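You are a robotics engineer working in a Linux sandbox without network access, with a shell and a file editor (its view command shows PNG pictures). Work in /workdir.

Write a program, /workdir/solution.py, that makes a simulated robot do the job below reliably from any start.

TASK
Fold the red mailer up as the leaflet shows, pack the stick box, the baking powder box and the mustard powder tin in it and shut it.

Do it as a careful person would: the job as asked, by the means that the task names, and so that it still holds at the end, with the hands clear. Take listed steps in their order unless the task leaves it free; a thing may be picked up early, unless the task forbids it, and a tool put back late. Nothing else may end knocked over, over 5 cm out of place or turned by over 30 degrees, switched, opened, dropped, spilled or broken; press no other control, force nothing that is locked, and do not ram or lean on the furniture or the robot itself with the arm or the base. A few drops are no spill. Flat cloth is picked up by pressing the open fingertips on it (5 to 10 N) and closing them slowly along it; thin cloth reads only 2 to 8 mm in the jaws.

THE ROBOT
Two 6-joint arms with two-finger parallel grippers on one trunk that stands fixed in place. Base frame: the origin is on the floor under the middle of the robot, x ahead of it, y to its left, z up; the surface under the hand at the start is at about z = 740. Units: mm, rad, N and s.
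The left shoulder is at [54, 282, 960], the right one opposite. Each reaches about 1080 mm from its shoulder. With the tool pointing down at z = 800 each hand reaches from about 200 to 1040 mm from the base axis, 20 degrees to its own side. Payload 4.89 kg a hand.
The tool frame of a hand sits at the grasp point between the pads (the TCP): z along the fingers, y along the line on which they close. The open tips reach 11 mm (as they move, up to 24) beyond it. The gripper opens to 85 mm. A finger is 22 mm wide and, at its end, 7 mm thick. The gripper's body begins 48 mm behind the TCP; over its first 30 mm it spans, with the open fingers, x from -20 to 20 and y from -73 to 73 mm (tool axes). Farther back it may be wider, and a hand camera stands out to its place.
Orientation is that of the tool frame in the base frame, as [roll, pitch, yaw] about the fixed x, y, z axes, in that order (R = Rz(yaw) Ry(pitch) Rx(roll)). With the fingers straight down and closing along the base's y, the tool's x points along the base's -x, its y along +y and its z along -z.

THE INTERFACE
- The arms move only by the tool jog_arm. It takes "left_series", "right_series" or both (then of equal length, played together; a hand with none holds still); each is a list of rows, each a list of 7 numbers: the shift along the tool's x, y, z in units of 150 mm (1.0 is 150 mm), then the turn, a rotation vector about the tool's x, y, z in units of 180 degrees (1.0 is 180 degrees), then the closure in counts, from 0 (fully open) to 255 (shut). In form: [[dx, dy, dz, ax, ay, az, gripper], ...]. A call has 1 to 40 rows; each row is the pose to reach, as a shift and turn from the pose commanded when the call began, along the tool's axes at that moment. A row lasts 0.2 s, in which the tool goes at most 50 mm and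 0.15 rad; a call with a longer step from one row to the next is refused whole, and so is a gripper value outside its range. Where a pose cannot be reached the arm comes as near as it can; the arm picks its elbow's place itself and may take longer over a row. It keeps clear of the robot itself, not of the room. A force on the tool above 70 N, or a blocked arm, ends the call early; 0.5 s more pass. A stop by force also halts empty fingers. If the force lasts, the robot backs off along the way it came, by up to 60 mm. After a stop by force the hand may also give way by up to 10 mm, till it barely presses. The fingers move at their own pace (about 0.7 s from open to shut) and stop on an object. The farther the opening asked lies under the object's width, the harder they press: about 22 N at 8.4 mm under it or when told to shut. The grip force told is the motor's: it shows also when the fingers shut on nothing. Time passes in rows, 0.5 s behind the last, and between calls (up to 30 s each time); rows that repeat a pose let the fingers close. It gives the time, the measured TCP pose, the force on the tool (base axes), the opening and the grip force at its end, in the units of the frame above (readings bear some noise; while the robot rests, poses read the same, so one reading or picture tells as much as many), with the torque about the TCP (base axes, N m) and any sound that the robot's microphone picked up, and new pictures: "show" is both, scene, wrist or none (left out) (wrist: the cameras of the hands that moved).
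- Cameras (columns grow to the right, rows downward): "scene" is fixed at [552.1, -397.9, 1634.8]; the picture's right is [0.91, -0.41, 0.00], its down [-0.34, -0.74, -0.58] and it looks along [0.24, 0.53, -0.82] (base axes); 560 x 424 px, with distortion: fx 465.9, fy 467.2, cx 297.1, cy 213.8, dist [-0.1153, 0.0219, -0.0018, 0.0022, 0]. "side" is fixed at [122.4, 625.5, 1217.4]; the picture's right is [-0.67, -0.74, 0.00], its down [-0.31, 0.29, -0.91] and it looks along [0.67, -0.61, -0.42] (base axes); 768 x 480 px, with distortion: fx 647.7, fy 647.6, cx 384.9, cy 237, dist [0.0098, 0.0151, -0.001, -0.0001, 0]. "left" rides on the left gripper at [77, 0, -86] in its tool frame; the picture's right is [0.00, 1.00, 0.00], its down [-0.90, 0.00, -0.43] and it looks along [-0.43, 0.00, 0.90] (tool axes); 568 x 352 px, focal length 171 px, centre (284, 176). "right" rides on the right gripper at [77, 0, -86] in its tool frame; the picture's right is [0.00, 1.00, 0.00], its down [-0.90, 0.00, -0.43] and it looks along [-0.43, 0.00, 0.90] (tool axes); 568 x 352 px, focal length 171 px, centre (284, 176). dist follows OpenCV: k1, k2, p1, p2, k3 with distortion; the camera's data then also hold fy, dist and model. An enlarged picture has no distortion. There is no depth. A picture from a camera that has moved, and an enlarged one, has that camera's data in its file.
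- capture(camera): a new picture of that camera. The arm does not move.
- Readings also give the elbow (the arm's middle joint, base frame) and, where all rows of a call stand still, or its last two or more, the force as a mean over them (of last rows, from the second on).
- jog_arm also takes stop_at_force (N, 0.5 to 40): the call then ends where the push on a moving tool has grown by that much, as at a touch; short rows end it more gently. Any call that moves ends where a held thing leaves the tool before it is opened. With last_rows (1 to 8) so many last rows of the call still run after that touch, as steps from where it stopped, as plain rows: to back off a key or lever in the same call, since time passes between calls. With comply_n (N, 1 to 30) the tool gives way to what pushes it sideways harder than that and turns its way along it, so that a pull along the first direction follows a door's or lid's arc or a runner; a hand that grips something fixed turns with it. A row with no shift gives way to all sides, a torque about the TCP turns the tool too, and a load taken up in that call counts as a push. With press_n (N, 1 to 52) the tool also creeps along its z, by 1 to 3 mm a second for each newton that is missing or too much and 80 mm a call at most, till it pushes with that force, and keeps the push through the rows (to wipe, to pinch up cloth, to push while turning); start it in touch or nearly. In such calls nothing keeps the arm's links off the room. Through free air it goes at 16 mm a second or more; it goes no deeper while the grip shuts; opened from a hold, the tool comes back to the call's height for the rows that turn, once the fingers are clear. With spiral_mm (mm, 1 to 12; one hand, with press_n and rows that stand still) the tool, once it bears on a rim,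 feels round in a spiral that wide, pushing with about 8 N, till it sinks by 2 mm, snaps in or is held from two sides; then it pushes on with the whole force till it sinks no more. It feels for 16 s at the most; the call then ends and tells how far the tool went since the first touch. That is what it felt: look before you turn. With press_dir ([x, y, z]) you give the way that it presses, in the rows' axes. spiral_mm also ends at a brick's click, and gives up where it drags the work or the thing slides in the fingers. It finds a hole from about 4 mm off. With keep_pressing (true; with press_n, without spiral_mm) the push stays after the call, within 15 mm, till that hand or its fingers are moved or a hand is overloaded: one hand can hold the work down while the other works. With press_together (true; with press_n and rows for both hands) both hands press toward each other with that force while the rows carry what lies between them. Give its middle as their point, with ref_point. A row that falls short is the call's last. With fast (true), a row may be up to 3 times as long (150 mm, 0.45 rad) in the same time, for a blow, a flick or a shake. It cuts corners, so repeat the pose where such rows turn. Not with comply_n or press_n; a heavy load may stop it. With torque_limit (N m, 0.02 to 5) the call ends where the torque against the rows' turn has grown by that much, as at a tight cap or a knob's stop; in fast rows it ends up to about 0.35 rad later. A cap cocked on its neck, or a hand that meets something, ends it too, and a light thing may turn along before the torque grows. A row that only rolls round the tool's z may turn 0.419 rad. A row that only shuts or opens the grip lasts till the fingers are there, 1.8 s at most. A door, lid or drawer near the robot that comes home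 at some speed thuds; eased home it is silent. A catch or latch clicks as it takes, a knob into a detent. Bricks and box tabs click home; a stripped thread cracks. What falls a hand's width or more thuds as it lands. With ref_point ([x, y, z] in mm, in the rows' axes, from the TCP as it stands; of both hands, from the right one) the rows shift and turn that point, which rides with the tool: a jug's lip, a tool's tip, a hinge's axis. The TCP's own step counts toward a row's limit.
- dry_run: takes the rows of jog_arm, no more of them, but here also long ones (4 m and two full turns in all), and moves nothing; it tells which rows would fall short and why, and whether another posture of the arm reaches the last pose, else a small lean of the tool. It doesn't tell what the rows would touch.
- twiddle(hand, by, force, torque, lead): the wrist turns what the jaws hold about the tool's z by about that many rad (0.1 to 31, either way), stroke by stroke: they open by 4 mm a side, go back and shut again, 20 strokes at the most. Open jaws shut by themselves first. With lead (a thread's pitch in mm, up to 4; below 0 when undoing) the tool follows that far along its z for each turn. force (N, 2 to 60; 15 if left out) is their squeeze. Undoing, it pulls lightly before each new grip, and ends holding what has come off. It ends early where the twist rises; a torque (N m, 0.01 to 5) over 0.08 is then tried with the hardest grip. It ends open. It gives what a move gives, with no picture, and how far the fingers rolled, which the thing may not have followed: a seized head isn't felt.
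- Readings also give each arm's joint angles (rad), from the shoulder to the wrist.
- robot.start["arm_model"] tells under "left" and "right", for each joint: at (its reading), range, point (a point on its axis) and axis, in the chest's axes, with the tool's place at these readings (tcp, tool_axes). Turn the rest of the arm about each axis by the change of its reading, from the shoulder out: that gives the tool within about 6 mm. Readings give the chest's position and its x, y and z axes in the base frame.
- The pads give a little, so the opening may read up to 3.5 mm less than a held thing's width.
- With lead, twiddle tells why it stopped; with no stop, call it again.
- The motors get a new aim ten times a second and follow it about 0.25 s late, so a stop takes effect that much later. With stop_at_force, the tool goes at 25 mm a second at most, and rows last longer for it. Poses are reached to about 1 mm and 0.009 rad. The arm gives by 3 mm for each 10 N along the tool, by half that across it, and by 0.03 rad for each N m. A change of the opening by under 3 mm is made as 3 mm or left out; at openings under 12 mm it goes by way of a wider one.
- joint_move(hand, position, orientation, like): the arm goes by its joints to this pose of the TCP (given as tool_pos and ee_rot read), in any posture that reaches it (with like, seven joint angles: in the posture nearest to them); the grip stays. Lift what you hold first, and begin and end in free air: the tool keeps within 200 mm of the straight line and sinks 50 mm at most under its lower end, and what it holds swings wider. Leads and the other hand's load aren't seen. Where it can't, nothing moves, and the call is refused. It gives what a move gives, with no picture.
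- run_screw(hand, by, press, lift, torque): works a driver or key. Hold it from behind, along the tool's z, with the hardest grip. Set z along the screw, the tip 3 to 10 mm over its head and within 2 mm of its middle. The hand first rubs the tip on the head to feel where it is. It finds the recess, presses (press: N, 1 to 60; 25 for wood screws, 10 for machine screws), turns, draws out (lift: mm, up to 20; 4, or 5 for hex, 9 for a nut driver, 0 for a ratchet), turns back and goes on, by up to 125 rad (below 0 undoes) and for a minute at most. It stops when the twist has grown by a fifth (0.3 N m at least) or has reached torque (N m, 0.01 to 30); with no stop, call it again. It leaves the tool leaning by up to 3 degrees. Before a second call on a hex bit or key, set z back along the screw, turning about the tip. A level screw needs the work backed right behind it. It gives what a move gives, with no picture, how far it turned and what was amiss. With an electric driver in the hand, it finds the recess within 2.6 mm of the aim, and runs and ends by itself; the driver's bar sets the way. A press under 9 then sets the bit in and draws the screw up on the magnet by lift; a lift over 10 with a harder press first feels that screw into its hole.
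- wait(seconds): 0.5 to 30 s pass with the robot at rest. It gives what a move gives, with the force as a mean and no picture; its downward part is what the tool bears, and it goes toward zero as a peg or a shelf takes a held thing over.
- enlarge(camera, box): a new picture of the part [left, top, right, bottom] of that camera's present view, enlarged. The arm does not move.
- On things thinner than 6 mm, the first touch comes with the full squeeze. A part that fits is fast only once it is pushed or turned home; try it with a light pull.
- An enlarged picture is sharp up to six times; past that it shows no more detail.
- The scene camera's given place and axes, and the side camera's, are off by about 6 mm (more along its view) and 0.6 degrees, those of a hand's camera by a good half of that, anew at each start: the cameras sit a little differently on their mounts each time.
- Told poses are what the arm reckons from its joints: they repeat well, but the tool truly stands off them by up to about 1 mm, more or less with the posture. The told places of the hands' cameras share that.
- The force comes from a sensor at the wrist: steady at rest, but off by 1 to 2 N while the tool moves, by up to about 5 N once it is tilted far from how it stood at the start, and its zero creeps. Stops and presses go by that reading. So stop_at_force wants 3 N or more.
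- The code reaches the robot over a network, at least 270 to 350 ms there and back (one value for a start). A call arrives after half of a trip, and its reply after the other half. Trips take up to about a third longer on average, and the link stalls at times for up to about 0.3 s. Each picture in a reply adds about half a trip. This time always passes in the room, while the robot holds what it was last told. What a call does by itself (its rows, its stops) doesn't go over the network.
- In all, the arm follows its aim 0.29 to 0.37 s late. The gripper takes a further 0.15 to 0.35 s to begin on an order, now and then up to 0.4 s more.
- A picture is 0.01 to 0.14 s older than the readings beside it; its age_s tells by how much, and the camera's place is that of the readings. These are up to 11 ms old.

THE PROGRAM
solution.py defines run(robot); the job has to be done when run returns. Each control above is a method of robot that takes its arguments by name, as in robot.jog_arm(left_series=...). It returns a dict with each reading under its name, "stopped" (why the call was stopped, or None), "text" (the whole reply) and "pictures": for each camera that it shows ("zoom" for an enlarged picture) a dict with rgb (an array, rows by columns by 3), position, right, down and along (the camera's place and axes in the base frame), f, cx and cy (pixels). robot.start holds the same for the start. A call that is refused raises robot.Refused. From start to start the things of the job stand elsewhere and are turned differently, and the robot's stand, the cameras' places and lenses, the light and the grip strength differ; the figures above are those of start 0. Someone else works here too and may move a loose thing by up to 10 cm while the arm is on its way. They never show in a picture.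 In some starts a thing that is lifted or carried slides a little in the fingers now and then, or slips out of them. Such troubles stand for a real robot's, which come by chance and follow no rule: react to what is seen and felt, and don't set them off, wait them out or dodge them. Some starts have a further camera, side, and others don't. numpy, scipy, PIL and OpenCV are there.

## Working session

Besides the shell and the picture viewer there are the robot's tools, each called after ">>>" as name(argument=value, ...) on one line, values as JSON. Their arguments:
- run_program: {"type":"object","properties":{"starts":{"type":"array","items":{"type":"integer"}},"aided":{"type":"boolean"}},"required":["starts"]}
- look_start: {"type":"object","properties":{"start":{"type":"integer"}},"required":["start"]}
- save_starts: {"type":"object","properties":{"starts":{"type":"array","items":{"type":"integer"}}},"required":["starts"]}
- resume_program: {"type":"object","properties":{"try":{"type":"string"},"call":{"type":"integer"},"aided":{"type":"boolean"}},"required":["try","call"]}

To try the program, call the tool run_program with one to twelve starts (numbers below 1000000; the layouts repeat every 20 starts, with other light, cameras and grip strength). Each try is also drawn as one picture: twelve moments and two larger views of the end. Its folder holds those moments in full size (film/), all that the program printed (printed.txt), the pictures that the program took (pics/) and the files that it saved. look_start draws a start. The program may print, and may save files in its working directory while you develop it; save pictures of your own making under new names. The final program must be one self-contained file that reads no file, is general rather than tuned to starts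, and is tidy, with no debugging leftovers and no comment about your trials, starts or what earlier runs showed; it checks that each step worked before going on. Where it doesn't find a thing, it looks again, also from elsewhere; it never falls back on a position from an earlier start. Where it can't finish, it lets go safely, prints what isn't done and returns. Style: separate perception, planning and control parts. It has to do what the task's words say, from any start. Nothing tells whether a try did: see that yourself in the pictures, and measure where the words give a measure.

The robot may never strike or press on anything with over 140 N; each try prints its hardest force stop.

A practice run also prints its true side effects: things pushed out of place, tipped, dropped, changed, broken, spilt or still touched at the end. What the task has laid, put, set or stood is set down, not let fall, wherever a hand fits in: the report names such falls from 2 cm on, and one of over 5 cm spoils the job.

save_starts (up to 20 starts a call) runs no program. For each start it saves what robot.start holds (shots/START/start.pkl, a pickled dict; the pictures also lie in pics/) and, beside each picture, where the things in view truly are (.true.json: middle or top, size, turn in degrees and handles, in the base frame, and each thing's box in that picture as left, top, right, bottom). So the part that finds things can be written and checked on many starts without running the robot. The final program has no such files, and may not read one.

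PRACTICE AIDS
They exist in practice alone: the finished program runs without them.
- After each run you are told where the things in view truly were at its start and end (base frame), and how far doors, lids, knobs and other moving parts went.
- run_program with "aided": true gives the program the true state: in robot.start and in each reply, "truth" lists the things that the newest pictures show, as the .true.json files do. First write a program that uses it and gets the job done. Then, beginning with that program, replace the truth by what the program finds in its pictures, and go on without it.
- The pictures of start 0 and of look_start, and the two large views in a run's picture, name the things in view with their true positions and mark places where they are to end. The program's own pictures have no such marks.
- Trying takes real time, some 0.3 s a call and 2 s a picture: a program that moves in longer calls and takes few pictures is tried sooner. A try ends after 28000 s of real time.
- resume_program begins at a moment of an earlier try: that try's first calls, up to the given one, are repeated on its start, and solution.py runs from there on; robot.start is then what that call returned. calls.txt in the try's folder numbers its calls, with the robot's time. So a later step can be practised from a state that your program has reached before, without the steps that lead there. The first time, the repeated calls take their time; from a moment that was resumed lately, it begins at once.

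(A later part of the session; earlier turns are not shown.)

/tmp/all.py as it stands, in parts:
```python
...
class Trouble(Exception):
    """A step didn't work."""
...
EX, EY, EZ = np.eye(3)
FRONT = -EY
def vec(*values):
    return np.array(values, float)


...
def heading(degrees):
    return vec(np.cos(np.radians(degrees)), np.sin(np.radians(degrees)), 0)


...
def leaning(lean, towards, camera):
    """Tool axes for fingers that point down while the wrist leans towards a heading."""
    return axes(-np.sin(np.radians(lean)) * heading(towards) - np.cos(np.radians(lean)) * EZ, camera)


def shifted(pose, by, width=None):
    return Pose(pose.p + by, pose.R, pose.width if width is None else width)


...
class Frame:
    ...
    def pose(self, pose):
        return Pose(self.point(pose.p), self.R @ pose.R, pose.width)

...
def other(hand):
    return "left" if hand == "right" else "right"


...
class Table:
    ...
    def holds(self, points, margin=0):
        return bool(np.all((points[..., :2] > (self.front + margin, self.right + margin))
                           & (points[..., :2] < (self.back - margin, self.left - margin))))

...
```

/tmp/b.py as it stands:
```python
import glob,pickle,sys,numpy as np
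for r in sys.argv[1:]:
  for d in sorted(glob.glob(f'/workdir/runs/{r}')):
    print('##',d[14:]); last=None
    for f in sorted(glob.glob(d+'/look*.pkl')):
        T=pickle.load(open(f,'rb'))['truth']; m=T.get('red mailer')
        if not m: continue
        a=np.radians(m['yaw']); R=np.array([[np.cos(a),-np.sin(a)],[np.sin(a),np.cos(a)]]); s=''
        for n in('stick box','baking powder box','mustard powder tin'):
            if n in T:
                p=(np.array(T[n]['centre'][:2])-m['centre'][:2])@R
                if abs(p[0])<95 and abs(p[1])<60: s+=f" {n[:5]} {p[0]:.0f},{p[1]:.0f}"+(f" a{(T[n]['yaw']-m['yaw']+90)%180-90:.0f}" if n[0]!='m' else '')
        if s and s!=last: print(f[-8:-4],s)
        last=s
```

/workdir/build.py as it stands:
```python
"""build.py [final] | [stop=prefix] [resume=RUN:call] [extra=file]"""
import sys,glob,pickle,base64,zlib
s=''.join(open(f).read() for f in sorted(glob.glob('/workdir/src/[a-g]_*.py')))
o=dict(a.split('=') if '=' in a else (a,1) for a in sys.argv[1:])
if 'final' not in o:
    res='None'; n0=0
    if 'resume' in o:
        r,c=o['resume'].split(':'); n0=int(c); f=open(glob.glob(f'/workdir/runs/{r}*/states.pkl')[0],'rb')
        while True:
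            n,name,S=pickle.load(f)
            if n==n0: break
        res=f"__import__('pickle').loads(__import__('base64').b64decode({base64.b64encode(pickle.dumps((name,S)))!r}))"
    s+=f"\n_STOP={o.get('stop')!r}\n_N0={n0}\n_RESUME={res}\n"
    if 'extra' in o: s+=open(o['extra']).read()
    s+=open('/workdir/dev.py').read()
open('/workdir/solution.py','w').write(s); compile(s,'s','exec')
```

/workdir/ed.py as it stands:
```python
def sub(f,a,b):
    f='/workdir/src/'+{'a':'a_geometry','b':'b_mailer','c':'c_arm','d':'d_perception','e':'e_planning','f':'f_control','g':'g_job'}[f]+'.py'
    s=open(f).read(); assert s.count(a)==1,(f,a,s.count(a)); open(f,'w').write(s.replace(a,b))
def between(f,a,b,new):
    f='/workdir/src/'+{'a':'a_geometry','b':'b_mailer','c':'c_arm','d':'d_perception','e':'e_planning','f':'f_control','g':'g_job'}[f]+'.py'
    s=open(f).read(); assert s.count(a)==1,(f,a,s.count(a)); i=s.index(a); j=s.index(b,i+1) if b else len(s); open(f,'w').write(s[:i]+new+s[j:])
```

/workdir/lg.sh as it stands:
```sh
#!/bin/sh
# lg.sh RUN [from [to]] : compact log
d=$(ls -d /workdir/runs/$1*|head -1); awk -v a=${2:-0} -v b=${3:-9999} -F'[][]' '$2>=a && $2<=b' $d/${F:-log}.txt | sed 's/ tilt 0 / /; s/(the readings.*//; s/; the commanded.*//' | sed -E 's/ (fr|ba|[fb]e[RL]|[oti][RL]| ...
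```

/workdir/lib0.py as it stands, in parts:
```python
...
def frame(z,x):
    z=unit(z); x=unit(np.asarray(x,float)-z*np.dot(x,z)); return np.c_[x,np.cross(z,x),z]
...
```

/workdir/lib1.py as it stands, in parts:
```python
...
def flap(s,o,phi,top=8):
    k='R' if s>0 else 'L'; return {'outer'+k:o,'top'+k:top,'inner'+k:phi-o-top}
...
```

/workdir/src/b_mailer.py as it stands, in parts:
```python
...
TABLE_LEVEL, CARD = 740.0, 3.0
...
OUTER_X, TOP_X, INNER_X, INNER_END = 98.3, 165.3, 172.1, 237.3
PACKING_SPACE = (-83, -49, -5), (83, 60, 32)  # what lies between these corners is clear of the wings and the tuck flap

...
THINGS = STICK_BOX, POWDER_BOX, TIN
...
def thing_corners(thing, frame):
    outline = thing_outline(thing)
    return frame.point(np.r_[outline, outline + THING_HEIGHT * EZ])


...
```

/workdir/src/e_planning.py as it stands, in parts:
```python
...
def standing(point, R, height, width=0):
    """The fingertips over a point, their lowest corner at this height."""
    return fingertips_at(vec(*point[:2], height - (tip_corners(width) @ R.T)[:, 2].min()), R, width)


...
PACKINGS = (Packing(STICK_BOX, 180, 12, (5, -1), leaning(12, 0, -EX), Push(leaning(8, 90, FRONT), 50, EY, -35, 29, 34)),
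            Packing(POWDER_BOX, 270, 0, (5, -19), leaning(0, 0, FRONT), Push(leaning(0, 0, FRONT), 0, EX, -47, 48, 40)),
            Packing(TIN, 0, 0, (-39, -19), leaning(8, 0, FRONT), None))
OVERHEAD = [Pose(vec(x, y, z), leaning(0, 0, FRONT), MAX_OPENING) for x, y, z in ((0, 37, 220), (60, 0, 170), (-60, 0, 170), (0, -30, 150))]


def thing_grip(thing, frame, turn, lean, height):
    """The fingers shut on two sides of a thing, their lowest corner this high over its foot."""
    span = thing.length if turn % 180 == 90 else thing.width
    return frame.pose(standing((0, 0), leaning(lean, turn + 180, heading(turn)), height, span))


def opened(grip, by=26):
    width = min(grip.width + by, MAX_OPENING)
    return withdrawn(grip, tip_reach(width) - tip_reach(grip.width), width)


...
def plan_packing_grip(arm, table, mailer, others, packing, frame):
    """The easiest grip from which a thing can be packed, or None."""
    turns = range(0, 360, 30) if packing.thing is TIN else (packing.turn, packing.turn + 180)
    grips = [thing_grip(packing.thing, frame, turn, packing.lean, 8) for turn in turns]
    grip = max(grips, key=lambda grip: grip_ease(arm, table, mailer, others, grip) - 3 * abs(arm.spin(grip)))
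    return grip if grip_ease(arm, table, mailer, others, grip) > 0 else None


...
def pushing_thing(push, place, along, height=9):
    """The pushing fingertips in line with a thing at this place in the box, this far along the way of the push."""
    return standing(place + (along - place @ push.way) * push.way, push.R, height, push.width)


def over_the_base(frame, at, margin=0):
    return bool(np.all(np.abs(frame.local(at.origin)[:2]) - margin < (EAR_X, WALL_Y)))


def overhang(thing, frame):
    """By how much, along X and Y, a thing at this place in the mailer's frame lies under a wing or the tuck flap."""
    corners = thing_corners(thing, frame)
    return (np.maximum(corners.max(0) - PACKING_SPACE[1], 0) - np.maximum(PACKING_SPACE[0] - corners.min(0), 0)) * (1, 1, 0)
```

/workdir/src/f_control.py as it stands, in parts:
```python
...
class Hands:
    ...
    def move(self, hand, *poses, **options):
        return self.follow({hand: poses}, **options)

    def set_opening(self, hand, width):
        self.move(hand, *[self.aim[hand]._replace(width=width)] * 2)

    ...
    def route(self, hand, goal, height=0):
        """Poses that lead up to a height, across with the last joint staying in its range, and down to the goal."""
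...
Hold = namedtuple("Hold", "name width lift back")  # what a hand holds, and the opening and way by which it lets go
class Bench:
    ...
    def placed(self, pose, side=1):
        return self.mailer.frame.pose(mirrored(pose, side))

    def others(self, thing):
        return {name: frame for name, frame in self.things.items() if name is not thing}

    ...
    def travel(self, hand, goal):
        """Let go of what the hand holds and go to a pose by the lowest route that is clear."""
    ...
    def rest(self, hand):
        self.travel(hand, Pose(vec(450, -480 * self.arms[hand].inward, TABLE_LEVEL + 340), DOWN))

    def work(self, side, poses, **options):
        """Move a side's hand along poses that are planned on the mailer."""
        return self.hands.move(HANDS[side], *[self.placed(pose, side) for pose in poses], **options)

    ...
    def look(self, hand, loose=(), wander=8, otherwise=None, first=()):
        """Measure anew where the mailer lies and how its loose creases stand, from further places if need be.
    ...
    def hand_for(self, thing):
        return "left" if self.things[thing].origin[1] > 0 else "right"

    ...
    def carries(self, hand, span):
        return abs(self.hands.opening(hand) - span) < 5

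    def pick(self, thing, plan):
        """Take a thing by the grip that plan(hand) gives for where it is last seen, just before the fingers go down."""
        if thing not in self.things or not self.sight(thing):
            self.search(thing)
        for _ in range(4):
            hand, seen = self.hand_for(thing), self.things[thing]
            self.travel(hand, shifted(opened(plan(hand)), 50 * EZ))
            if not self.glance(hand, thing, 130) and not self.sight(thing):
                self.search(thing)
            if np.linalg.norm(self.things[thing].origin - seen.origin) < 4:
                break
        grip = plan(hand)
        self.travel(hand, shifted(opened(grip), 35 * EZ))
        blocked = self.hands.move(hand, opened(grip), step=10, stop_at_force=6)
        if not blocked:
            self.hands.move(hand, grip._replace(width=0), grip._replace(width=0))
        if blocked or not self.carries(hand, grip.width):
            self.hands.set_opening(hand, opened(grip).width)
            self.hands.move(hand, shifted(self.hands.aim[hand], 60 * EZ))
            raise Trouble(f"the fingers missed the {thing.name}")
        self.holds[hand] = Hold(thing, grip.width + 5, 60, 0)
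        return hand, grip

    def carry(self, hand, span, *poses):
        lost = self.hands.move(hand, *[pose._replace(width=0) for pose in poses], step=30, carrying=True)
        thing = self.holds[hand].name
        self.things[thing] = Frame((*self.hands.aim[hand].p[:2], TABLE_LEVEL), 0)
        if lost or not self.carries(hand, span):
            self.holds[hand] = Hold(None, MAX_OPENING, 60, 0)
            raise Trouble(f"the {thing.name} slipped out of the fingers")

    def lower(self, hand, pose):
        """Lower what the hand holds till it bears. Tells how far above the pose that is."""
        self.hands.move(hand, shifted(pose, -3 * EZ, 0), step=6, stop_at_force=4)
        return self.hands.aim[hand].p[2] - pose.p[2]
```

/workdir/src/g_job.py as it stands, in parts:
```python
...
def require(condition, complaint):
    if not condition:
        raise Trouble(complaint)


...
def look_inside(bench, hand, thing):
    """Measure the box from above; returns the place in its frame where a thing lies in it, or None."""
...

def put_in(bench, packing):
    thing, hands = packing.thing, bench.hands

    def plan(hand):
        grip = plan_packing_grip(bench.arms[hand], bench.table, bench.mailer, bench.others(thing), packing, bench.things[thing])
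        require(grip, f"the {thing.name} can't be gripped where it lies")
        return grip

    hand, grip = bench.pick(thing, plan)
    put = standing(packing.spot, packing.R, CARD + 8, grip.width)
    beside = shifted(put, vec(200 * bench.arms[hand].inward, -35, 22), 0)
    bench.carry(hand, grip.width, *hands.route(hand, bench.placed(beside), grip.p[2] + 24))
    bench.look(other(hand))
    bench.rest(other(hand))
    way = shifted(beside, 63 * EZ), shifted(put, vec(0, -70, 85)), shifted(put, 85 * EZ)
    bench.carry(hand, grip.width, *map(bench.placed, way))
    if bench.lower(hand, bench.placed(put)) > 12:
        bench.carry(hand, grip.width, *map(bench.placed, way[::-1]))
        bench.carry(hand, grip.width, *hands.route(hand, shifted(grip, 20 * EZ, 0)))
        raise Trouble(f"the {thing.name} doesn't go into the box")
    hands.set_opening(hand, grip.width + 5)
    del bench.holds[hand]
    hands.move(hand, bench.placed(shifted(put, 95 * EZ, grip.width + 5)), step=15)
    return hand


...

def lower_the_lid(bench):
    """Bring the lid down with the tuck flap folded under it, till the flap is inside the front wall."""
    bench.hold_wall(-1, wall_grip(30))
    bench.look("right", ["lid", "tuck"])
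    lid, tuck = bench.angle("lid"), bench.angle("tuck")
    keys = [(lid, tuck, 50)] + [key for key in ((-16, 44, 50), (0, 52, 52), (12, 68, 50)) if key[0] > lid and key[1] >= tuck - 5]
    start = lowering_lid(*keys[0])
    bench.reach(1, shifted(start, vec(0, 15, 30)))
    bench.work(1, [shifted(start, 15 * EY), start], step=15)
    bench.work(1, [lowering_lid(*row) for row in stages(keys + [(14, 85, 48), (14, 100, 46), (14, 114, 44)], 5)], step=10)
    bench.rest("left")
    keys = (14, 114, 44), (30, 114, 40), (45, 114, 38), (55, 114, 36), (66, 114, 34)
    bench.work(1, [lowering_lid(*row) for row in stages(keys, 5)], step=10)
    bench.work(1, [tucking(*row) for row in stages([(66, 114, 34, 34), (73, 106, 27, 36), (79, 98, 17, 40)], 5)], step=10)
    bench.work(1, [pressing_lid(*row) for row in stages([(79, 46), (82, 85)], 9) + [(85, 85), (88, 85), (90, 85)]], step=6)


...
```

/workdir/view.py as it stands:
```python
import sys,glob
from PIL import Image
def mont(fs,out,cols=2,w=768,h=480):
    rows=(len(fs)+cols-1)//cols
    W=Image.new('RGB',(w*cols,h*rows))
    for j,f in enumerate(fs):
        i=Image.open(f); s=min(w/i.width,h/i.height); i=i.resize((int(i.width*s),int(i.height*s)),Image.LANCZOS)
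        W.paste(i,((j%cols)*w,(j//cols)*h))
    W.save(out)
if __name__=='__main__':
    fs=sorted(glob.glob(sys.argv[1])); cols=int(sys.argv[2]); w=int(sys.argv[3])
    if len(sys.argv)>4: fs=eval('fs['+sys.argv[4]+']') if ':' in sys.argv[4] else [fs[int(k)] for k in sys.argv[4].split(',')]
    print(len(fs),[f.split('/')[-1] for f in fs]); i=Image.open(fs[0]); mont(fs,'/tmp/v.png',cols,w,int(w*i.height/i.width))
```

>>> resume_program(try="069_start12", call=425, aided=true)

```text
start 12: the program ran to its end; ended at 1215 s after 51 calls; force stops 0; side effects: none; picture: runs/070_start12/film.png
truly, at the start (base frame, mm): red mailer middle [656.0, 76.0, 741.0], turned -56.0 degrees; stick box middle [678.0, 383.0, 749.0], turned 174.0 degrees; red mailer inside top [659.0, 79.0, 743.0], turned -56.0 degrees; baking powder box middle [615.0, -249.0, 749.0], turned 87.0 degrees; mustard powder tin middle [546.0, -409.0, 749.0], turned -151.0 degrees; red mailer left back ear middle [663.0, 226.0, 741.0], turned to 0.0 degrees (shut 90.0, open 0.0); red mailer left lid wing middle [742.0, 268.0, 741.0], turned to 0.0 degrees (shut 90.0, open 0.0); red mailer left wall top middle [562.0, 217.0, 741.0], turned to 0.0 degrees (shut 90.0, open 0.0); red mailer left inner wall middle [542.0, 247.0, 741.0], turned to 0.0 degrees (shut 90.0, open 0.0); red mailer left outer wall middle [582.0, 186.0, 741.0], turned to -0.0 degrees (shut 90.0, open 0.0); red mailer right front ear middle [648.0, -73.0, 741.0], turned to -0.0 degrees (shut 90.0, open 0.0); red mailer back wall middle [731.0, 126.0, 741.0], turned to -0.0 degrees (shut 90.0, open 0.0); red mailer lid middle [804.0, 175.0, 741.0], turned to -0.0 degrees (shut 90.0, open 0.0); red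 mailer right inner wall middle [769.0, -94.0, 741.0], turned to 0.0 degrees (shut 90.0, open 0.0); red mailer left front ear middle [515.0, 127.0, 741.0], turned to -0.0 degrees (shut 90.0, open 0.0); red mailer right wall top middle [749.0, -64.0, 741.0], turned to 0.0 degrees (shut 90.0, open 0.0)
truly, at the end (base frame, mm): red mailer middle [614.0, 14.0, 741.0], turned -90.0 degrees; stick box middle [648.0, 11.0, 752.0], turned 90.0 degrees; red mailer inside top [618.0, 14.0, 743.0], turned -90.0 degrees; baking powder box middle [595.0, -34.0, 752.0], turned 88.0 degrees; mustard powder tin middle [595.0, 47.0, 752.0], turned -125.0 degrees; red mailer right wall top middle [615.0, -82.0, 808.0], turned to 90.6 degrees (shut 90.0, open 0.0); red mailer right lid wing middle [680.0, -73.0, 868.0], turned to 89.3 degrees (shut 90.0, open 0.0); red mailer right inner wall middle [615.0, -78.0, 775.0], turned to 88.7 degrees (shut 90.0, open 0.0); red mailer front wall middle [557.0, 13.0, 775.0], turned to 89.8 degrees (shut 90.0, open 0.0); red mailer right front ear middle [583.0, -82.0, 774.0], turned to 89.5 degrees (shut 90.0, open 0.0); red mailer right outer wall middle [615.0, -85.0, 775.0], turned to 89.6 degrees (shut 90.0, open 0.0); red mailer lid middle [700.0, 14.0, 855.0], turned to -31.6 degrees (shut 90.0, open 0.0); red mailer right back ear middle [646.0, -81.0, 774.0], turned to 89.5 degrees (shut 90.0, open 0.0); red mailer back wall middle [671.0, 14.0, 775.0], turned to 89.6 degrees (shut 90.0, open 0.0); red mailer tuck flap middle [725.0, 14.0, 931.0], turned to 40.2 degrees (shut 90.0, open 0.0); red mailer left wall top middle [614.0, 109.0, 808.0], turned to 91.3 degrees (shut 90.0, open 0.0)
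truly, parts that move: red mailer left back ear turns from 90 (shut) to 0 (open) degrees: 0 at the start, -15.9 to 161 on the way, 89.5 at the end; red mailer left lid wing turns from 90 (shut) to 0 (open) degrees: 0 at the start, -2 to 168.8 on the way, 88.3 at the end; red mailer left wall top turns from 90 (shut) to 0 (open) degrees: 0 at the start, -2.3 to 94.2 on the way, 91.3 at the end; red mailer left inner wall turns from 90 (shut) to 0 (open) degrees: 0 at the start, 0 to 137.2 on the way, 88.1 at the end; red mailer left outer wall turns from 90 (shut) to 0 (open) degrees: -0 at the start, -0 to 90.5 on the way, 89.6 at the end; red mailer right front ear turns from 90 (shut) to 0 (open) degrees: -0 at the start, -11.5 to 162.2 on the way, 89.5 at the end; red mailer back wall turns from 90 (shut) to 0 (open) degrees: -0 at the start, -0.1 to 147 on the way, 89.6 at the end; red mailer lid turns from 90 (shut) to 0 (open) degrees: -0 at the start, -35.3 to 28.6 on the way, -31.6 at the end
pack the things: the baking powder box lies in the lid's way
```

```bash
cd /workdir && ./lg.sh 070_start12 | grep -E "THING|TROUB|LOOK" | cut -c1-130; F=calls_log W=120 ./lg.sh 070_start12 428 445;  python3 /tmp/b.py 070_start12
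```

```text
[428] LOOK l sup 0.78 mis 0.007 0.5s at [610.1 4.3 -89.9] err [1.1 0.3 0.1] li=-34/-32 tu=40/40 
[428] THING stick 0.92 [645.6 1.5] 90 0.91 [646.7 1.7] 90 true [643, 1, 752] 90.0 tilt 0
[431] LOOK r sup 0.81 mis 0.008 0.5s at [609. 4. -89.9] err [-0. 0. 0.1] li=-34/-32 tu=40/40 
[431] THING bakin 0.93 [589.9 -45.2] 89 0.93 [589.4 -45.2] 90 true [591, -44, 752] 89.0 tilt 0
[434] LOOK l sup 0.74 mis 0.007 0.4s at [610. 4.6 -89.8] err [1. 0.6 0.2] li=-34/-32 tu=40/40 
[434] THING musta 0.99 [591.2 38.5] 89 0.97 [590.7 38.2] 98 true [591, 38, 752] -125.0 tilt 0
[437] LOOK r sup 0.88 mis 0.008 0.5s at [609.2 3.6 -89.8] err [0.2 -0.4 0.2] li=-34/-32 tu=40/40 
[437] THING stick 0.91 [643.8 1.4] 90 0.90 [643.5 1.2] 90 true [643, 1, 752] 90.0 tilt 0
[438] LOOK r sup 0.87 mis 0.003 0.5s at [609.2 3.9 -89.9] err [0.2 -0.1 0.1] li=-34/-32 tu=40/40 
[438] THING bakin 0.93 [590.3 -44.5] 87 0.93 [589.9 -44.9] 88 true [591, -44, 752] 89.0 tilt 0
[446] LOOK r sup 0.89 mis 0.005 0.5s at [609.8 5.9 -89.8] err [-0.2 -0.1 0.2] li=-34/-32 tu=40/40 
[446] THING bakin 0.92 [590.7 -42.3] 88 0.92 [590.9 -42.8] 87 true [592, -42, 752] 89.0 tilt 0
[454] LOOK r sup 0.82 mis 0.007 0.5s at [611.1 7.8 -89.8] err [0.1 -0.2 0.2] li=-34/-32 tu=40/40 
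[454] THING bakin 0.94 [592.2 -40.2] 90 0.94 [592.1 -40.3] 90 true [593, -39, 752] 89.0 tilt 0
[462] LOOK r sup 0.89 mis 0.010 0.5s at [611.9 9.2 -89.8] err [-0.1 -0.8 0.2] li=-34/-32 tu=40/40 
[462] THING bakin 0.93 [592.8 -38.6] 86 0.92 [592.6 -38.6] 86 true [594, -38, 752] 89.0 tilt 0
[470] LOOK r sup 0.80 mis 0.032 0.5s at [612.9 10.7 -89.7] err [-0.1 -1.3 0.3] li=-33/-32 tu=40/40 
[470] THING bakin 0.94 [593.9 -36.7] 87 0.93 [593.9 -36.7] 86 true [595, -36, 752] 88.0 tilt 0
[429] l 18 [-476.1 -160.5 340.3] F [0.8 0.5 1.2] w 85.2 [609, 4, 741] -90.0 0 
[430] r 18 [-0.6 36.9 220.2] F [0.8 0.2 1.4] w 85.2 [609, 4, 741] -90.0 0 li=-32 tu=40
[432] r 18 [484.1 -160.1 339.7] F [0.1 -0. 2. ] w 85.2 [609, 4, 741] -90.0 0 
[433] l 18 [-0.1 37.9 220.9] F [-0.5 -0.1 1.2] w 85.2 [609, 4, 741] -90.0 0 li=-32 tu=40
[435] l 18 [-475.7 -160.1 340.1] F [0.6 0.2 1.3] w 85.2 [609, 4, 741] -90.0 0 
[436] r 18 [0.3 36.9 220. ] F [0.2 0.1 1.2] w 85.2 [609, 4, 741] -90.0 0 li=-32 tu=40
[439] r 10 [44.5 -18.9 135.6] F [0.2 1.1 1.6] w 0.0 [609, 4, 741] -90.0 0 li=-32 tu=40
[440] r 5 [44.9 -18.8 52.6] F [0.1 0.7 1.5] w 0.0 [609, 4, 741] -90.0 0 li=-32
[441] r 5 [44.8 -18.6 44.8] F [-0.3 0.4 2.1] w 0.0 [609, 4, 741] -90.0 0 li=-32
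[442] r 4 7 [44.8 -18.6 44.7] F [0.6 -1.2 6.2] w 0.0 [610, 4, 741] -90.0 0 li=-32
[443] r 8 7 [36.3 -18.9 44.9] F [2.5 -2. 7.4] w 0.0 [610, 6, 741] -90.0 0 li=-32
[444] r 3 [35.8 -18.8 133. ] F [0. 0.9 1.3] w 0.0 [610, 6, 741] -90.0 0 li=-32 tu=40
[445] r 10 [-0.1 36.8 217.7] F [0.3 0.2 1. ] w 85.2 [610, 6, 741] -90.0 0 li=-32 tu=40
## 070_start12
0428  stick 3,34 a0 bakin 48,-18 a-1 musta -34,-18
0454  stick 3,34 a0 bakin 47,-18 a-1 musta -34,-19
0462  stick 3,34 a0 bakin 48,-18 a-1 musta -34,-19
0470  stick 3,34 a0 bakin 48,-18 a-2 musta -34,-19
```

```bash
cd /workdir && python3 - <<'E'
from ed import *
between('e','def overhang(thing, frame):',None,'''def clear_of_the_lid(thing, frame):
    """Whether a thing at this place in the mailer's frame leaves room for the wings and the tuck flap."""
    corners = thing_corners(thing, frame)
    return bool(np.all((corners > PACKING_SPACE[0]) & (corners < PACKING_SPACE[1])))


''')
sub('b','PACKING_SPACE = (-83, -49, -5), (83, 60, 32)','PACKING_SPACE = (-86, -50, -5), (86, 60, 32)')
between('g','def put_in(bench, packing):','def lower_the_lid','''def leave_in_the_box(bench, hand, put):
    bench.hands.set_opening(hand, put.width + 5)
    del bench.holds[hand]
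    bench.hands.move(hand, bench.placed(shifted(put, 95 * EZ, put.width + 5)), step=15)


def put_in(bench, packing):
    thing, hands, put = packing.thing, bench.hands, packing_grip(packing, packing.spot)

    def plan(hand):
        grip = plan_packing_grip(bench.arms[hand], bench.table, bench.mailer, bench.others(thing), packing, bench.things[thing])
        require(grip, f"the {thing.name} can't be gripped where it lies")
        return grip

    hand, grip = bench.pick(thing, plan)
    beside = shifted(put, vec(200 * bench.arms[hand].inward, -35, 22), 0)
    bench.carry(hand, grip.width, *hands.route(hand, bench.placed(beside), grip.p[2] + 24))
    bench.look(other(hand))
    bench.rest(other(hand))
    way = shifted(beside, 63 * EZ), shifted(put, vec(0, -70, 85)), shifted(put, 85 * EZ)
    bench.carry(hand, grip.width, *map(bench.placed, way))
    if bench.lower(hand, bench.placed(put)) > 12:
        bench.carry(hand, grip.width, *map(bench.placed, way[::-1]))
        bench.carry(hand, grip.width, *hands.route(hand, shifted(grip, 20 * EZ, 0)))
        raise Trouble(f"the {thing.name} doesn't go into the box")
    leave_in_the_box(bench, hand, put)
    return hand


def put_right(bench, hand, packing, at):
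    """Grip a thing that has come to lie off its spot in the box, and shift it there."""
    take, put = packing_grip(packing, at.origin), packing_grip(packing, packing.spot)
    bench.travel(hand, bench.placed(shifted(opened(take, 8), 95 * EZ)))
    bench.grip(hand, packing.thing, bench.placed(take), 8)
    bench.carry(hand, put.width, bench.placed(shifted(take, 4 * EZ)), bench.placed(shifted(put, 4 * EZ)))
    bench.lower(hand, bench.placed(put))
    leave_in_the_box(bench, hand, put)


def push_home(bench, hand, push, at):
    start = max(push.start, at.origin @ push.way - push.gap - 6)
    bench.travel(hand, bench.placed(pushing_thing(push, at.origin, start, 105)))
    poses = [pushing_thing(push, at.origin, along) for along in (start, push.goal - push.gap, push.goal - push.gap - 4)]
    bench.hands.move(hand, bench.placed(shifted(poses[0], 16 * EZ)), step=15)
    require(not bench.hands.move(hand, bench.placed(poses[0]), step=6, stop_at_force=5), "the fingers don't fit in")
    bench.hands.move(hand, *map(bench.placed, poses[1:]), step=8)
    bench.hands.move(hand, bench.placed(shifted(poses[-1], 100 * EZ)), step=20)


def pack(bench, packing):
    """Put a thing in and push it to its place, clear of the next one's spot."""
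    thing, push = packing.thing, packing.push
    hand = bench.hand_for(thing) if thing in bench.things else "right"
    outside = thing in bench.things and not over_the_base(bench.mailer.frame, bench.things[thing], 70)
    at = None if outside else look_inside(bench, hand, thing)
    if at is None:
        hand = put_in(bench, packing)
        at = look_inside(bench, hand, thing)
    for _ in range(3):
        require(at, f"the {thing.name} isn't to be seen in the box")
        if not clear_of_the_lid(thing, at) and abs(at.origin[0] - packing.spot[0]) < 8:
            put_right(bench, hand, packing, at)
        elif push and at.origin @ push.way < push.goal - 5:
            push_home(bench, hand, push, at)
        else:
            return
        at = look_inside(bench, hand, thing)


def pack_the_things(bench):
    for packing in PACKINGS:
        pack(bench, packing)
    for thing in THINGS:
        require(look_inside(bench, "right", thing), f"the {thing.name} isn't to be seen in the box")


''')
sub('e','def opened(grip, by=26):','''def packing_grip(packing, place):
    """The fingers shut on a thing at this place in the box."""
    return standing(place, packing.R, CARD + 8, span_of(packing.thing, packing.turn))


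def opened(grip, by=26):''')
sub('e','''def thing_grip(thing, frame, turn, lean, height):
    """The fingers shut on two sides of a thing, their lowest corner this high over its foot."""
    span = thing.length if turn % 180 == 90 else thing.width
    return frame.pose(standing((0, 0), leaning(lean, turn + 180, heading(turn)), height, span))
''','''def span_of(thing, turn):
    return thing.length if turn % 180 == 90 else thing.width


def thing_grip(thing, frame, turn, lean, height):
    """The fingers shut on two sides of a thing, their lowest corner this high over its foot."""
    return frame.pose(standing((0, 0), leaning(lean, turn + 180, heading(turn)), height, span_of(thing, turn)))
''')
between('f','''        grip = plan(hand)
        self.travel(hand, shifted(opened(grip), 35 * EZ))''','    def carry(','''        grip = plan(hand)
        self.travel(hand, shifted(opened(grip), 35 * EZ))
        self.grip(hand, thing, grip)
        return hand, grip

    def grip(self, hand, thing, grip, play=26):
        """Go down round a thing and shut the fingers on it."""
        blocked = self.hands.move(hand, opened(grip, play), step=10, stop_at_force=6)
        if not blocked:
            self.hands.move(hand, grip._replace(width=0), grip._replace(width=0))
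        if blocked or not self.carries(hand, grip.width):
            self.hands.set_opening(hand, opened(grip, play).width)
            self.hands.move(hand, shifted(self.hands.aim[hand], 70 * EZ))
            raise Trouble(f"the fingers missed the {thing.name}")
        self.holds[hand] = Hold(thing, grip.width + 5, 60, 0)

''')
E
cat > x.py <<'E'
_put_in0 = put_in
def put_in(bench, packing):
    return _put_in0(bench, packing._replace(spot=(packing.spot[0], -28)))
E
python3 build.py stop=zzz resume=069_start12:371 extra=x.py
```

```text
(no output)
```

>>> resume_program(try="069_start12", call=371, aided=true)

```text
start 12: the program ran to its end; ended at 1159 s after 82 calls; force stops 0; side effects: none; picture: runs/071_start12/film.png
truly, at the start (base frame, mm): red mailer middle [656.0, 76.0, 741.0], turned -56.0 degrees; stick box middle [678.0, 383.0, 749.0], turned 174.0 degrees; red mailer inside top [659.0, 79.0, 743.0], turned -56.0 degrees; baking powder box middle [615.0, -249.0, 749.0], turned 87.0 degrees; mustard powder tin middle [546.0, -409.0, 749.0], turned -151.0 degrees; red mailer left back ear middle [663.0, 226.0, 741.0], turned to 0.0 degrees (shut 90.0, open 0.0); red mailer left lid wing middle [742.0, 268.0, 741.0], turned to 0.0 degrees (shut 90.0, open 0.0); red mailer left wall top middle [562.0, 217.0, 741.0], turned to 0.0 degrees (shut 90.0, open 0.0); red mailer left inner wall middle [542.0, 247.0, 741.0], turned to 0.0 degrees (shut 90.0, open 0.0); red mailer left outer wall middle [582.0, 186.0, 741.0], turned to -0.0 degrees (shut 90.0, open 0.0); red mailer right front ear middle [648.0, -73.0, 741.0], turned to -0.0 degrees (shut 90.0, open 0.0); red mailer back wall middle [731.0, 126.0, 741.0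], turned to -0.0 degrees (shut 90.0, open 0.0); red mailer lid middle [804.0, 175.0, 741.0], turned to -0.0 degrees (shut 90.0, open 0.0); red mailer right inner wall middle [769.0, -94.0, 741.0], turned to 0.0 degrees (shut 90.0, open 0.0); red mailer left front ear middle [515.0, 127.0, 741.0], turned to -0.0 degrees (shut 90.0, open 0.0); red mailer right wall top middle [749.0, -64.0, 741.0], turned to 0.0 degrees (shut 90.0, open 0.0)
truly, at the end (base frame, mm): red mailer middle [610.0, 4.0, 741.0], turned -90.0 degrees; stick box middle [643.0, 1.0, 752.0], turned 90.0 degrees; red mailer inside top [614.0, 4.0, 743.0], turned -90.0 degrees; baking powder box middle [590.0, -39.0, 752.0], turned 89.0 degrees; mustard powder tin middle [581.0, 41.0, 752.0], turned -160.0 degrees; red mailer left wall top middle [609.0, 99.0, 808.0], turned to 91.4 degrees (shut 90.0, open 0.0); red mailer front wall middle [553.0, 4.0, 775.0], turned to 89.8 degrees (shut 90.0, open 0.0); red mailer left front ear middle [578.0, 99.0, 774.0], turned to 89.5 degrees (shut 90.0, open 0.0); red mailer left inner wall middle [609.0, 95.0, 775.0], turned to 88.0 degrees (shut 90.0, open 0.0); red mailer left outer wall middle [609.0, 103.0, 775.0], turned to 89.6 degrees (shut 90.0, open 0.0); red mailer left lid wing middle [675.0, 92.0, 868.0], turned to 88.6 degrees (shut 90.0, open 0.0); red mailer left back ear middle [641.0, 99.0, 774.0], turned to 89.5 degrees (shut 90.0, open 0.0); red mailer back wall middle [666.0, 4.0, 775.0], turned to 89.5 degrees (shut 90.0, open 0.0); red mailer lid middle [696.0, 4.0, 855.0], turned to -31.9 degrees (shut 90.0, open 0.0); red mailer right wall top middle [610.0, -91.0, 808.0], turned to 90.7 degrees (shut 90.0, open 0.0); red mailer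 right inner wall middle [610.0, -87.0, 775.0], turned to 88.7 degrees (shut 90.0, open 0.0)
truly, parts that move: red mailer left back ear turns from 90 (shut) to 0 (open) degrees: 0 at the start, -15.9 to 161 on the way, 89.5 at the end; red mailer left lid wing turns from 90 (shut) to 0 (open) degrees: 0 at the start, -2 to 168.8 on the way, 88.6 at the end; red mailer left wall top turns from 90 (shut) to 0 (open) degrees: 0 at the start, -2.3 to 94.2 on the way, 91.4 at the end; red mailer left inner wall turns from 90 (shut) to 0 (open) degrees: 0 at the start, 0 to 137.2 on the way, 88 at the end; red mailer left outer wall turns from 90 (shut) to 0 (open) degrees: -0 at the start, -0 to 90.5 on the way, 89.6 at the end; red mailer right front ear turns from 90 (shut) to 0 (open) degrees: -0 at the start, -11.5 to 162.2 on the way, 89.5 at the end; red mailer back wall turns from 90 (shut) to 0 (open) degrees: -0 at the start, -0.1 to 147 on the way, 89.5 at the end; red mailer lid turns from 90 (shut) to 0 (open) degrees: -0 at the start, -35.3 to 28.6 on the way, -31.9 at the end
pack the things: the fingers missed the mustard powder tin
```

```bash
cd /workdir && python3 /tmp/b.py 071_start12; F=calls_log W=100 ./lg.sh 071_start12 396 412 | cut -c1-75;  F=calls_log W=100 ./lg.sh 071_start12 438 460 | cut -c1-75; ./lg.sh 071_start12 436 | grep -E "THING|TROUB" | cut -c1-130
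```

```text
## 071_start12
0374  stick 3,34 a0
0414  stick 3,34 a0 bakin 5,-28 a0
0423  stick 3,33 a0 bakin 6,-20 a0
0430  stick 3,33 a0 bakin 40,-20 a-1
0449  stick 3,33 a0 bakin 43,-20 a-1 musta -37,-29
[398] r 10 [194.4 -19.1 150.1] F [0.5 -0.2 0.4] w 85.2 [609, 4, 741] -90.0 
[400] r 10 [206.6 -54.4 69.5] F [1.2 0.1 1.2] w 85.2 [609, 4, 741] -90.0 0 
[402] r 10 [205.9 -52. 54. ] F [0.1 0.2 1.9] w 85.2 [609, 4, 741] -90.0 0 l
[403] r 4 [205.8 -51.8 19. ] F [-0.2 0.3 0.4] w 85.2 [609, 4, 741] -90.0 0 
[404] r 2 [205.6 -52.2 22.5] F [-0.2 -0.2 0.9] w 74.8 [609, 4, 741] -90.0 0
[405] r 10 [205.5 -63.3 47.7] F [0.7 -0.2 0.2] w 74.8 [609, 4, 741] -90.0 0
[406] l 10 [-165.7 7. 252.6] F [-0.6 0.3 2.3] w 85.2 [609, 4, 741] -90.0 0 
[408] l 18 [-477.4 -158.4 339. ] F [0.6 0.6 0.6] w 85.2 [609, 4, 741] -90.0
[409] r 13 [4.9 -27.8 110.9] F [0.7 0.4 0.5] w 74.8 [609, 4, 741] -90.0 0 l
[410] r 15 [4.7 -27.5 25.1] F [0.5 0.3 1.4] w 74.8 [609, 4, 741] -90.0 0
[411] r 2 [4.4 -28.2 25.3] F [-0.2 0.9 1.6] w 80.0 [609, 4, 741] -90.0 0
[412] r 7 [5. -28.6 120.7] F [-0.5 0.2 0.4] w 80.0 [609, 4, 741] -90.0 0 li
[438] r 4 [400.9 -4.8 22.5] F [1.2 -0.3 1.3] w 77.2 [610, 4, 741] -90.0 0 l
[439] r 2 [400.9 -4.9 28.8] F [0.3 0.1 0.7] w 51.1 [610, 4, 741] -90.0 0 li
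[440] r 18 [164.1 -63.5 58.1] F [1. -1. 0.] w 51.1 [610, 4, 741] -90.0 0 li
[441] l 18 [-166.2 7. 252.1] F [-0.6 -0.3 2.6] w 85.2 [610, 4, 741] -90.0 0
[443] l 18 [-476.9 -158.3 339.5] F [0.4 -0.1 1.1] w 85.2 [610, 4, 741] -90.
[444] r 13 [-35.4 -29.6 121.1] F [1. -0.9 0.3] w 51.1 [610, 4, 741] -90.0 0
[445] r 15 [-35.9 -29.3 35. ] F [0.4 -0.3 1.1] w 51.1 [610, 4, 741] -90.0 0
[446] r 2 [-35.9 -29.3 35. ] F [0.1 -0.5 1. ] w 56.8 [610, 4, 741] -90.0 0
[447] r 7 [-36.2 -27.5 130.7] F [0.3 -0.7 0.5] w 56.8 [610, 4, 741] -90.0 0
[448] r 10 [0.2 38. 219.4] F [0.1 0.2 1.4] w 85.2 [610, 4, 741] -90.0 0 li=
[450] r 10 [-35.5 -29.1 129. ] F [0.8 -0.4 1.7] w 59.6 [610, 4, 741] -90.0 
[451] r 10 [-35.4 -29.2 39.4] F [0.4 -0.2 1. ] w 59.6 [610, 4, 741] -90.0 0
[452] r 2 [-35.4 -29.3 39.4] F [0.3 -0.2 0.5] w 59.6 [610, 4, 741] -90.0 0
[453] r 2 [-35.4 -29.3 109.3] F [-0.2 -0.3 0.3] w 59.6 [610, 4, 741] -90.0 
[436] THING musta 0.93 [605.9 -397.2] 175 0.93 [605.2 -396.3] 175 true [605, -396, 749] -166.0 tilt 0
[449] THING musta 0.96 [580.1 41. ] -4 0.14 [737.4 -162.2] 162 true [581, 41, 752] -160.0 tilt 0
```

```bash
cd /workdir && python3 - <<'E'
from ed import *
sub('e','(-39, -19), leaning(8, 0, FRONT)','(-39, -19), leaning(12, 0, FRONT)')
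sub('e','''def packing_grip(packing, place):
    """The fingers shut on a thing at this place in the box."""
    return standing(place, packing.R, CARD + 8, span_of(packing.thing, packing.turn))''','''def packing_grip(packing, place, height):
    """The fingers shut on a thing at this place in the box."""
    return standing(place, packing.R, CARD + height, span_of(packing.thing, packing.turn))''')
sub('g','packing_grip(packing, packing.spot)\n\n    def plan','packing_grip(packing, packing.spot, GRIP_HEIGHT)\n\n    def plan')
sub('g','take, put = packing_grip(packing, at.origin), packing_grip(packing, packing.spot)','take, put = packing_grip(packing, at.origin, 4), packing_grip(packing, packing.spot, 4)')
sub('e','packing.lean, 8) for turn in turns]','packing.lean, GRIP_HEIGHT) for turn in turns]')
sub('e','OVERHEAD = [','GRIP_HEIGHT = 8  # the fingertips stay this far over the foot of a thing that is packed\nOVERHEAD = [')
E
python3 build.py stop=zzz resume=071_start12:430 extra=x.py
```

```text
(no output)
```

>>> resume_program(try="071_start12", call=430, aided=true)

```text
start 12: the program ran to its end; ended at 1262 s after 61 calls; force stops 0; side effects: none; picture: runs/072_start12/film.png
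truly, at the start (base frame, mm): red mailer middle [656.0, 76.0, 741.0], turned -56.0 degrees; stick box middle [678.0, 383.0, 749.0], turned 174.0 degrees; red mailer inside top [659.0, 79.0, 743.0], turned -56.0 degrees; baking powder box middle [615.0, -249.0, 749.0], turned 87.0 degrees; mustard powder tin middle [546.0, -409.0, 749.0], turned -151.0 degrees; red mailer left back ear middle [663.0, 226.0, 741.0], turned to 0.0 degrees (shut 90.0, open 0.0); red mailer left lid wing middle [742.0, 268.0, 741.0], turned to 0.0 degrees (shut 90.0, open 0.0); red mailer left wall top middle [562.0, 217.0, 741.0], turned to 0.0 degrees (shut 90.0, open 0.0); red mailer left inner wall middle [542.0, 247.0, 741.0], turned to 0.0 degrees (shut 90.0, open 0.0); red mailer left outer wall middle [582.0, 186.0, 741.0], turned to -0.0 degrees (shut 90.0, open 0.0); red mailer right front ear middle [648.0, -73.0, 741.0], turned to -0.0 degrees (shut 90.0, open 0.0); red mailer back wall middle [731.0, 126.0, 741.0], turned to -0.0 degrees (shut 90.0, open 0.0); red mailer lid middle [804.0, 175.0, 741.0], turned to -0.0 degrees (shut 90.0, open 0.0); red mailer right inner wall middle [769.0, -94.0, 741.0], turned to 0.0 degrees (shut 90.0, open 0.0); red mailer left front ear middle [515.0, 127.0, 741.0], turned to -0.0 degrees (shut 90.0, open 0.0); red mailer right wall top middle [749.0, -64.0, 741.0], turned to 0.0 degrees (shut 90.0, open 0.0)
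truly, at the end (base frame, mm): red mailer middle [608.0, 2.0, 741.0], turned -90.0 degrees; stick box middle [641.0, -1.0, 752.0], turned 90.0 degrees; red mailer inside top [612.0, 2.0, 743.0], turned -90.0 degrees; baking powder box middle [588.0, -44.0, 752.0], turned 90.0 degrees; mustard powder tin middle [588.0, 40.0, 752.0], turned -143.0 degrees
truly, parts that move: red mailer left back ear turns from 90 (shut) to 0 (open) degrees: 0 at the start, 0 to 89.5 on the way, 89.5 at the end; red mailer left lid wing turns from 90 (shut) to 0 (open) degrees: 0 at the start, 0 to 89.1 on the way, 89.1 at the end; red mailer left wall top turns from 90 (shut) to 0 (open) degrees: 0 at the start, 0 to 91.4 on the way, 89.7 at the end; red mailer left inner wall turns from 90 (shut) to 0 (open) degrees: 0 at the start, 0 to 89.7 on the way, 89.7 at the end; red mailer left outer wall turns from 90 (shut) to 0 (open) degrees: -0 at the start, -0 to 89.8 on the way, 89.6 at the end; red mailer right front ear turns from 90 (shut) to 0 (open) degrees: -0 at the start, -0 to 89.5 on the way, 89.5 at the end; red mailer back wall turns from 90 (shut) to 0 (open) degrees: -0 at the start, -0 to 91.1 on the way, 91.1 at the end; red mailer lid turns from 90 (shut) to 0 (open) degrees: -0 at the start, -32 to 91.3 on the way, 91.3 at the end
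The mailer is folded, packed and shut.
```

```bash
cd /workdir && python3 /tmp/b.py 072_start12; F=calls_log W=100 ./lg.sh 072_start12 444 466 | cut -c1-75; grep LOOK runs/072_start12/log.txt | tail -1 | cut -c1-150; python3 view.py 'runs/072_start12/pics/*zoom*.png' 2 640 -2:
```

```text
## 072_start12
0433  stick 3,33 a0 bakin 38,-19 a0
0457  stick 3,33 a0 bakin 43,-19 a0 musta -38,-27
0468  stick 3,33 a0 bakin 45,-19 a0 musta -38,-19
0476  stick 3,33 a0 bakin 45,-19 a0 musta -38,-20
0490  stick 3,33 a0 bakin 46,-20 a0 musta -38,-20
[445] r 10 [400.2 -5.1 57. ] F [0. 0.6 1.1] w 77.2 [610, 4, 741] -90.0 0 li
[446] r 4 [400.2 -5. 22.6] F [0.3 -0.1 2. ] w 77.2 [610, 4, 741] -90.0 0 li
[447] r 2 [400.4 -5.1 28.7] F [0.6 0.2 0. ] w 50.8 [610, 4, 741] -90.0 0 li
[448] r 18 [165.5 -62.4 59.7] F [-0. -0.9 0.1] w 50.8 [610, 4, 741] -90.0 0
[449] l 18 [-166.3 6.6 251.1] F [-0.5 -0.4 2.9] w 85.2 [610, 4, 741] -90.0 
[451] l 18 [-476.2 -157.7 339.9] F [0.4 0.2 1. ] w 85.2 [610, 4, 741] -90.0
[452] r 13 [-33.9 -27.5 123.1] F [1.1 -0.6 0.5] w 50.8 [610, 4, 741] -90.0 
[453] r 15 [-34.7 -26.8 36.3] F [0.4 -0.4 1.8] w 50.8 [610, 4, 741] -90.0 0
[454] r 2 [-34.7 -26.8 36.4] F [-0.2 -0.5 1.4] w 56.4 [610, 4, 741] -90.0 0
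[455] r 7 [-35.1 -28.2 132.7] F [0.3 -1.6 0.6] w 56.4 [610, 4, 741] -90.0 0
[456] r 10 [0.3 36.4 219.5] F [0.5 0.7 1.4] w 85.2 [610, 4, 741] -90.0 0 li
[458] r 10 [59.7 -0.3 170.5] F [-0.2 -0.1 1. ] w 85.2 [610, 4, 741] -90.0 0
[460] r 10 [-34.7 -27. 126.8] F [0.1 -0.2 0.6] w 59.6 [610, 4, 741] -90.0 0
[461] r 10 [-34.2 -26.8 32.2] F [0.6 -0.2 1.6] w 59.6 [610, 4, 741] -90.0 0
[462] r 2 [-33.8 -27.1 33.4] F [0.3 -0.1 0.7] w 51.1 [610, 4, 741] -90.0 0 
[463] r 2 [-34.1 -19.7 37.5] F [-0.3 -0.7 0.7] w 51.1 [610, 4, 741] -90.0 0
[464] r 2 [-34. -19.4 33.1] F [-0.3 -0.8 2.2] w 51.1 [610, 4, 741] -90.0 0 
[465] r 2 [-34. -19.4 33.1] F [-0. -0.6 1.1] w 55.5 [610, 4, 741] -90.0 0 l
[466] r 7 [-34.6 -18.3 129.2] F [0.6 -0.3 -0.1] w 55.5 [610, 4, 741] -90.0 
[490] LOOK r sup 0.88 mis 0.006 0.9s at [608.    2.1 -90. ] err [-0.   0.1  0. ] tilt 0 fr=89/89 ba=92/91 li=89/91 tu=100/88 feR=90/90 beR=90/90 oR=90
2 ['536_zoom.png', '551_zoom.png']
```

View /tmp/v.png

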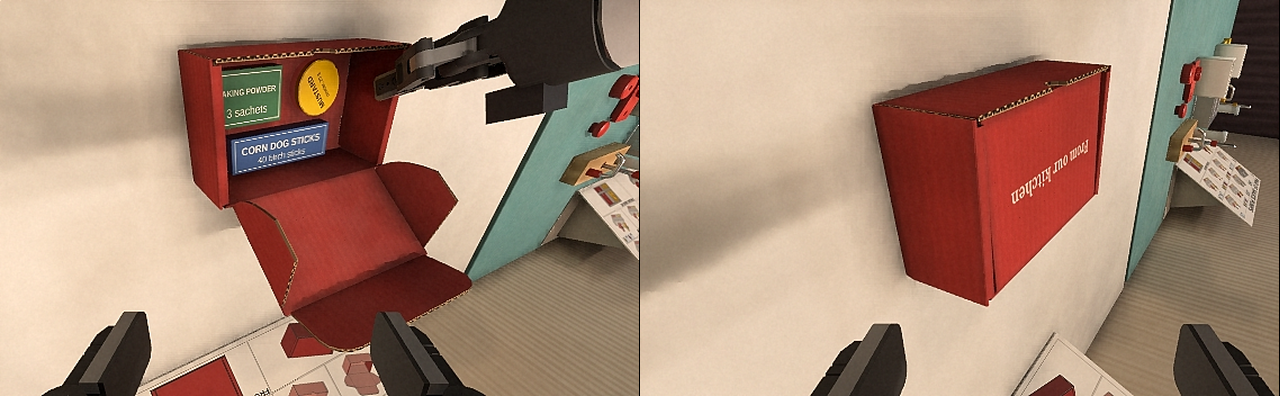

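```bash
cd /workdir && python3 - <<'E'
from ed import *
sub('e','(-39, -19), leaning(12, 0, FRONT)','(-40, -19), leaning(12, 0, FRONT)')
E
cat > sm.sh <<'E'
#!/bin/sh
# sm.sh RUN : one-line-per-event summary of all starts of runs matching RUN
for d in /workdir/runs/$1*; do echo "## $(basename $d) $(tail -1 $d/log.txt | cut -d' ' -f1) $(grep LOOK $d/log.txt | tail -1 | grep -oE ' (li|tu)=[-0-9/]*' | tr -d '\n') $(python3 /workdir/pk.py $(basename $d) | tail -1) | $(tr '\n' '|' < $d/printed.txt | cut -c1-500)"; grep -E "TROUBLE|STOP|short by" $d/log.txt | grep -v "held thing left" | cut -c1-140 | head -${N:-6}; done
E
cp /tmp/b.py pk.py
python3 build.py
```

```text
(no output)
```

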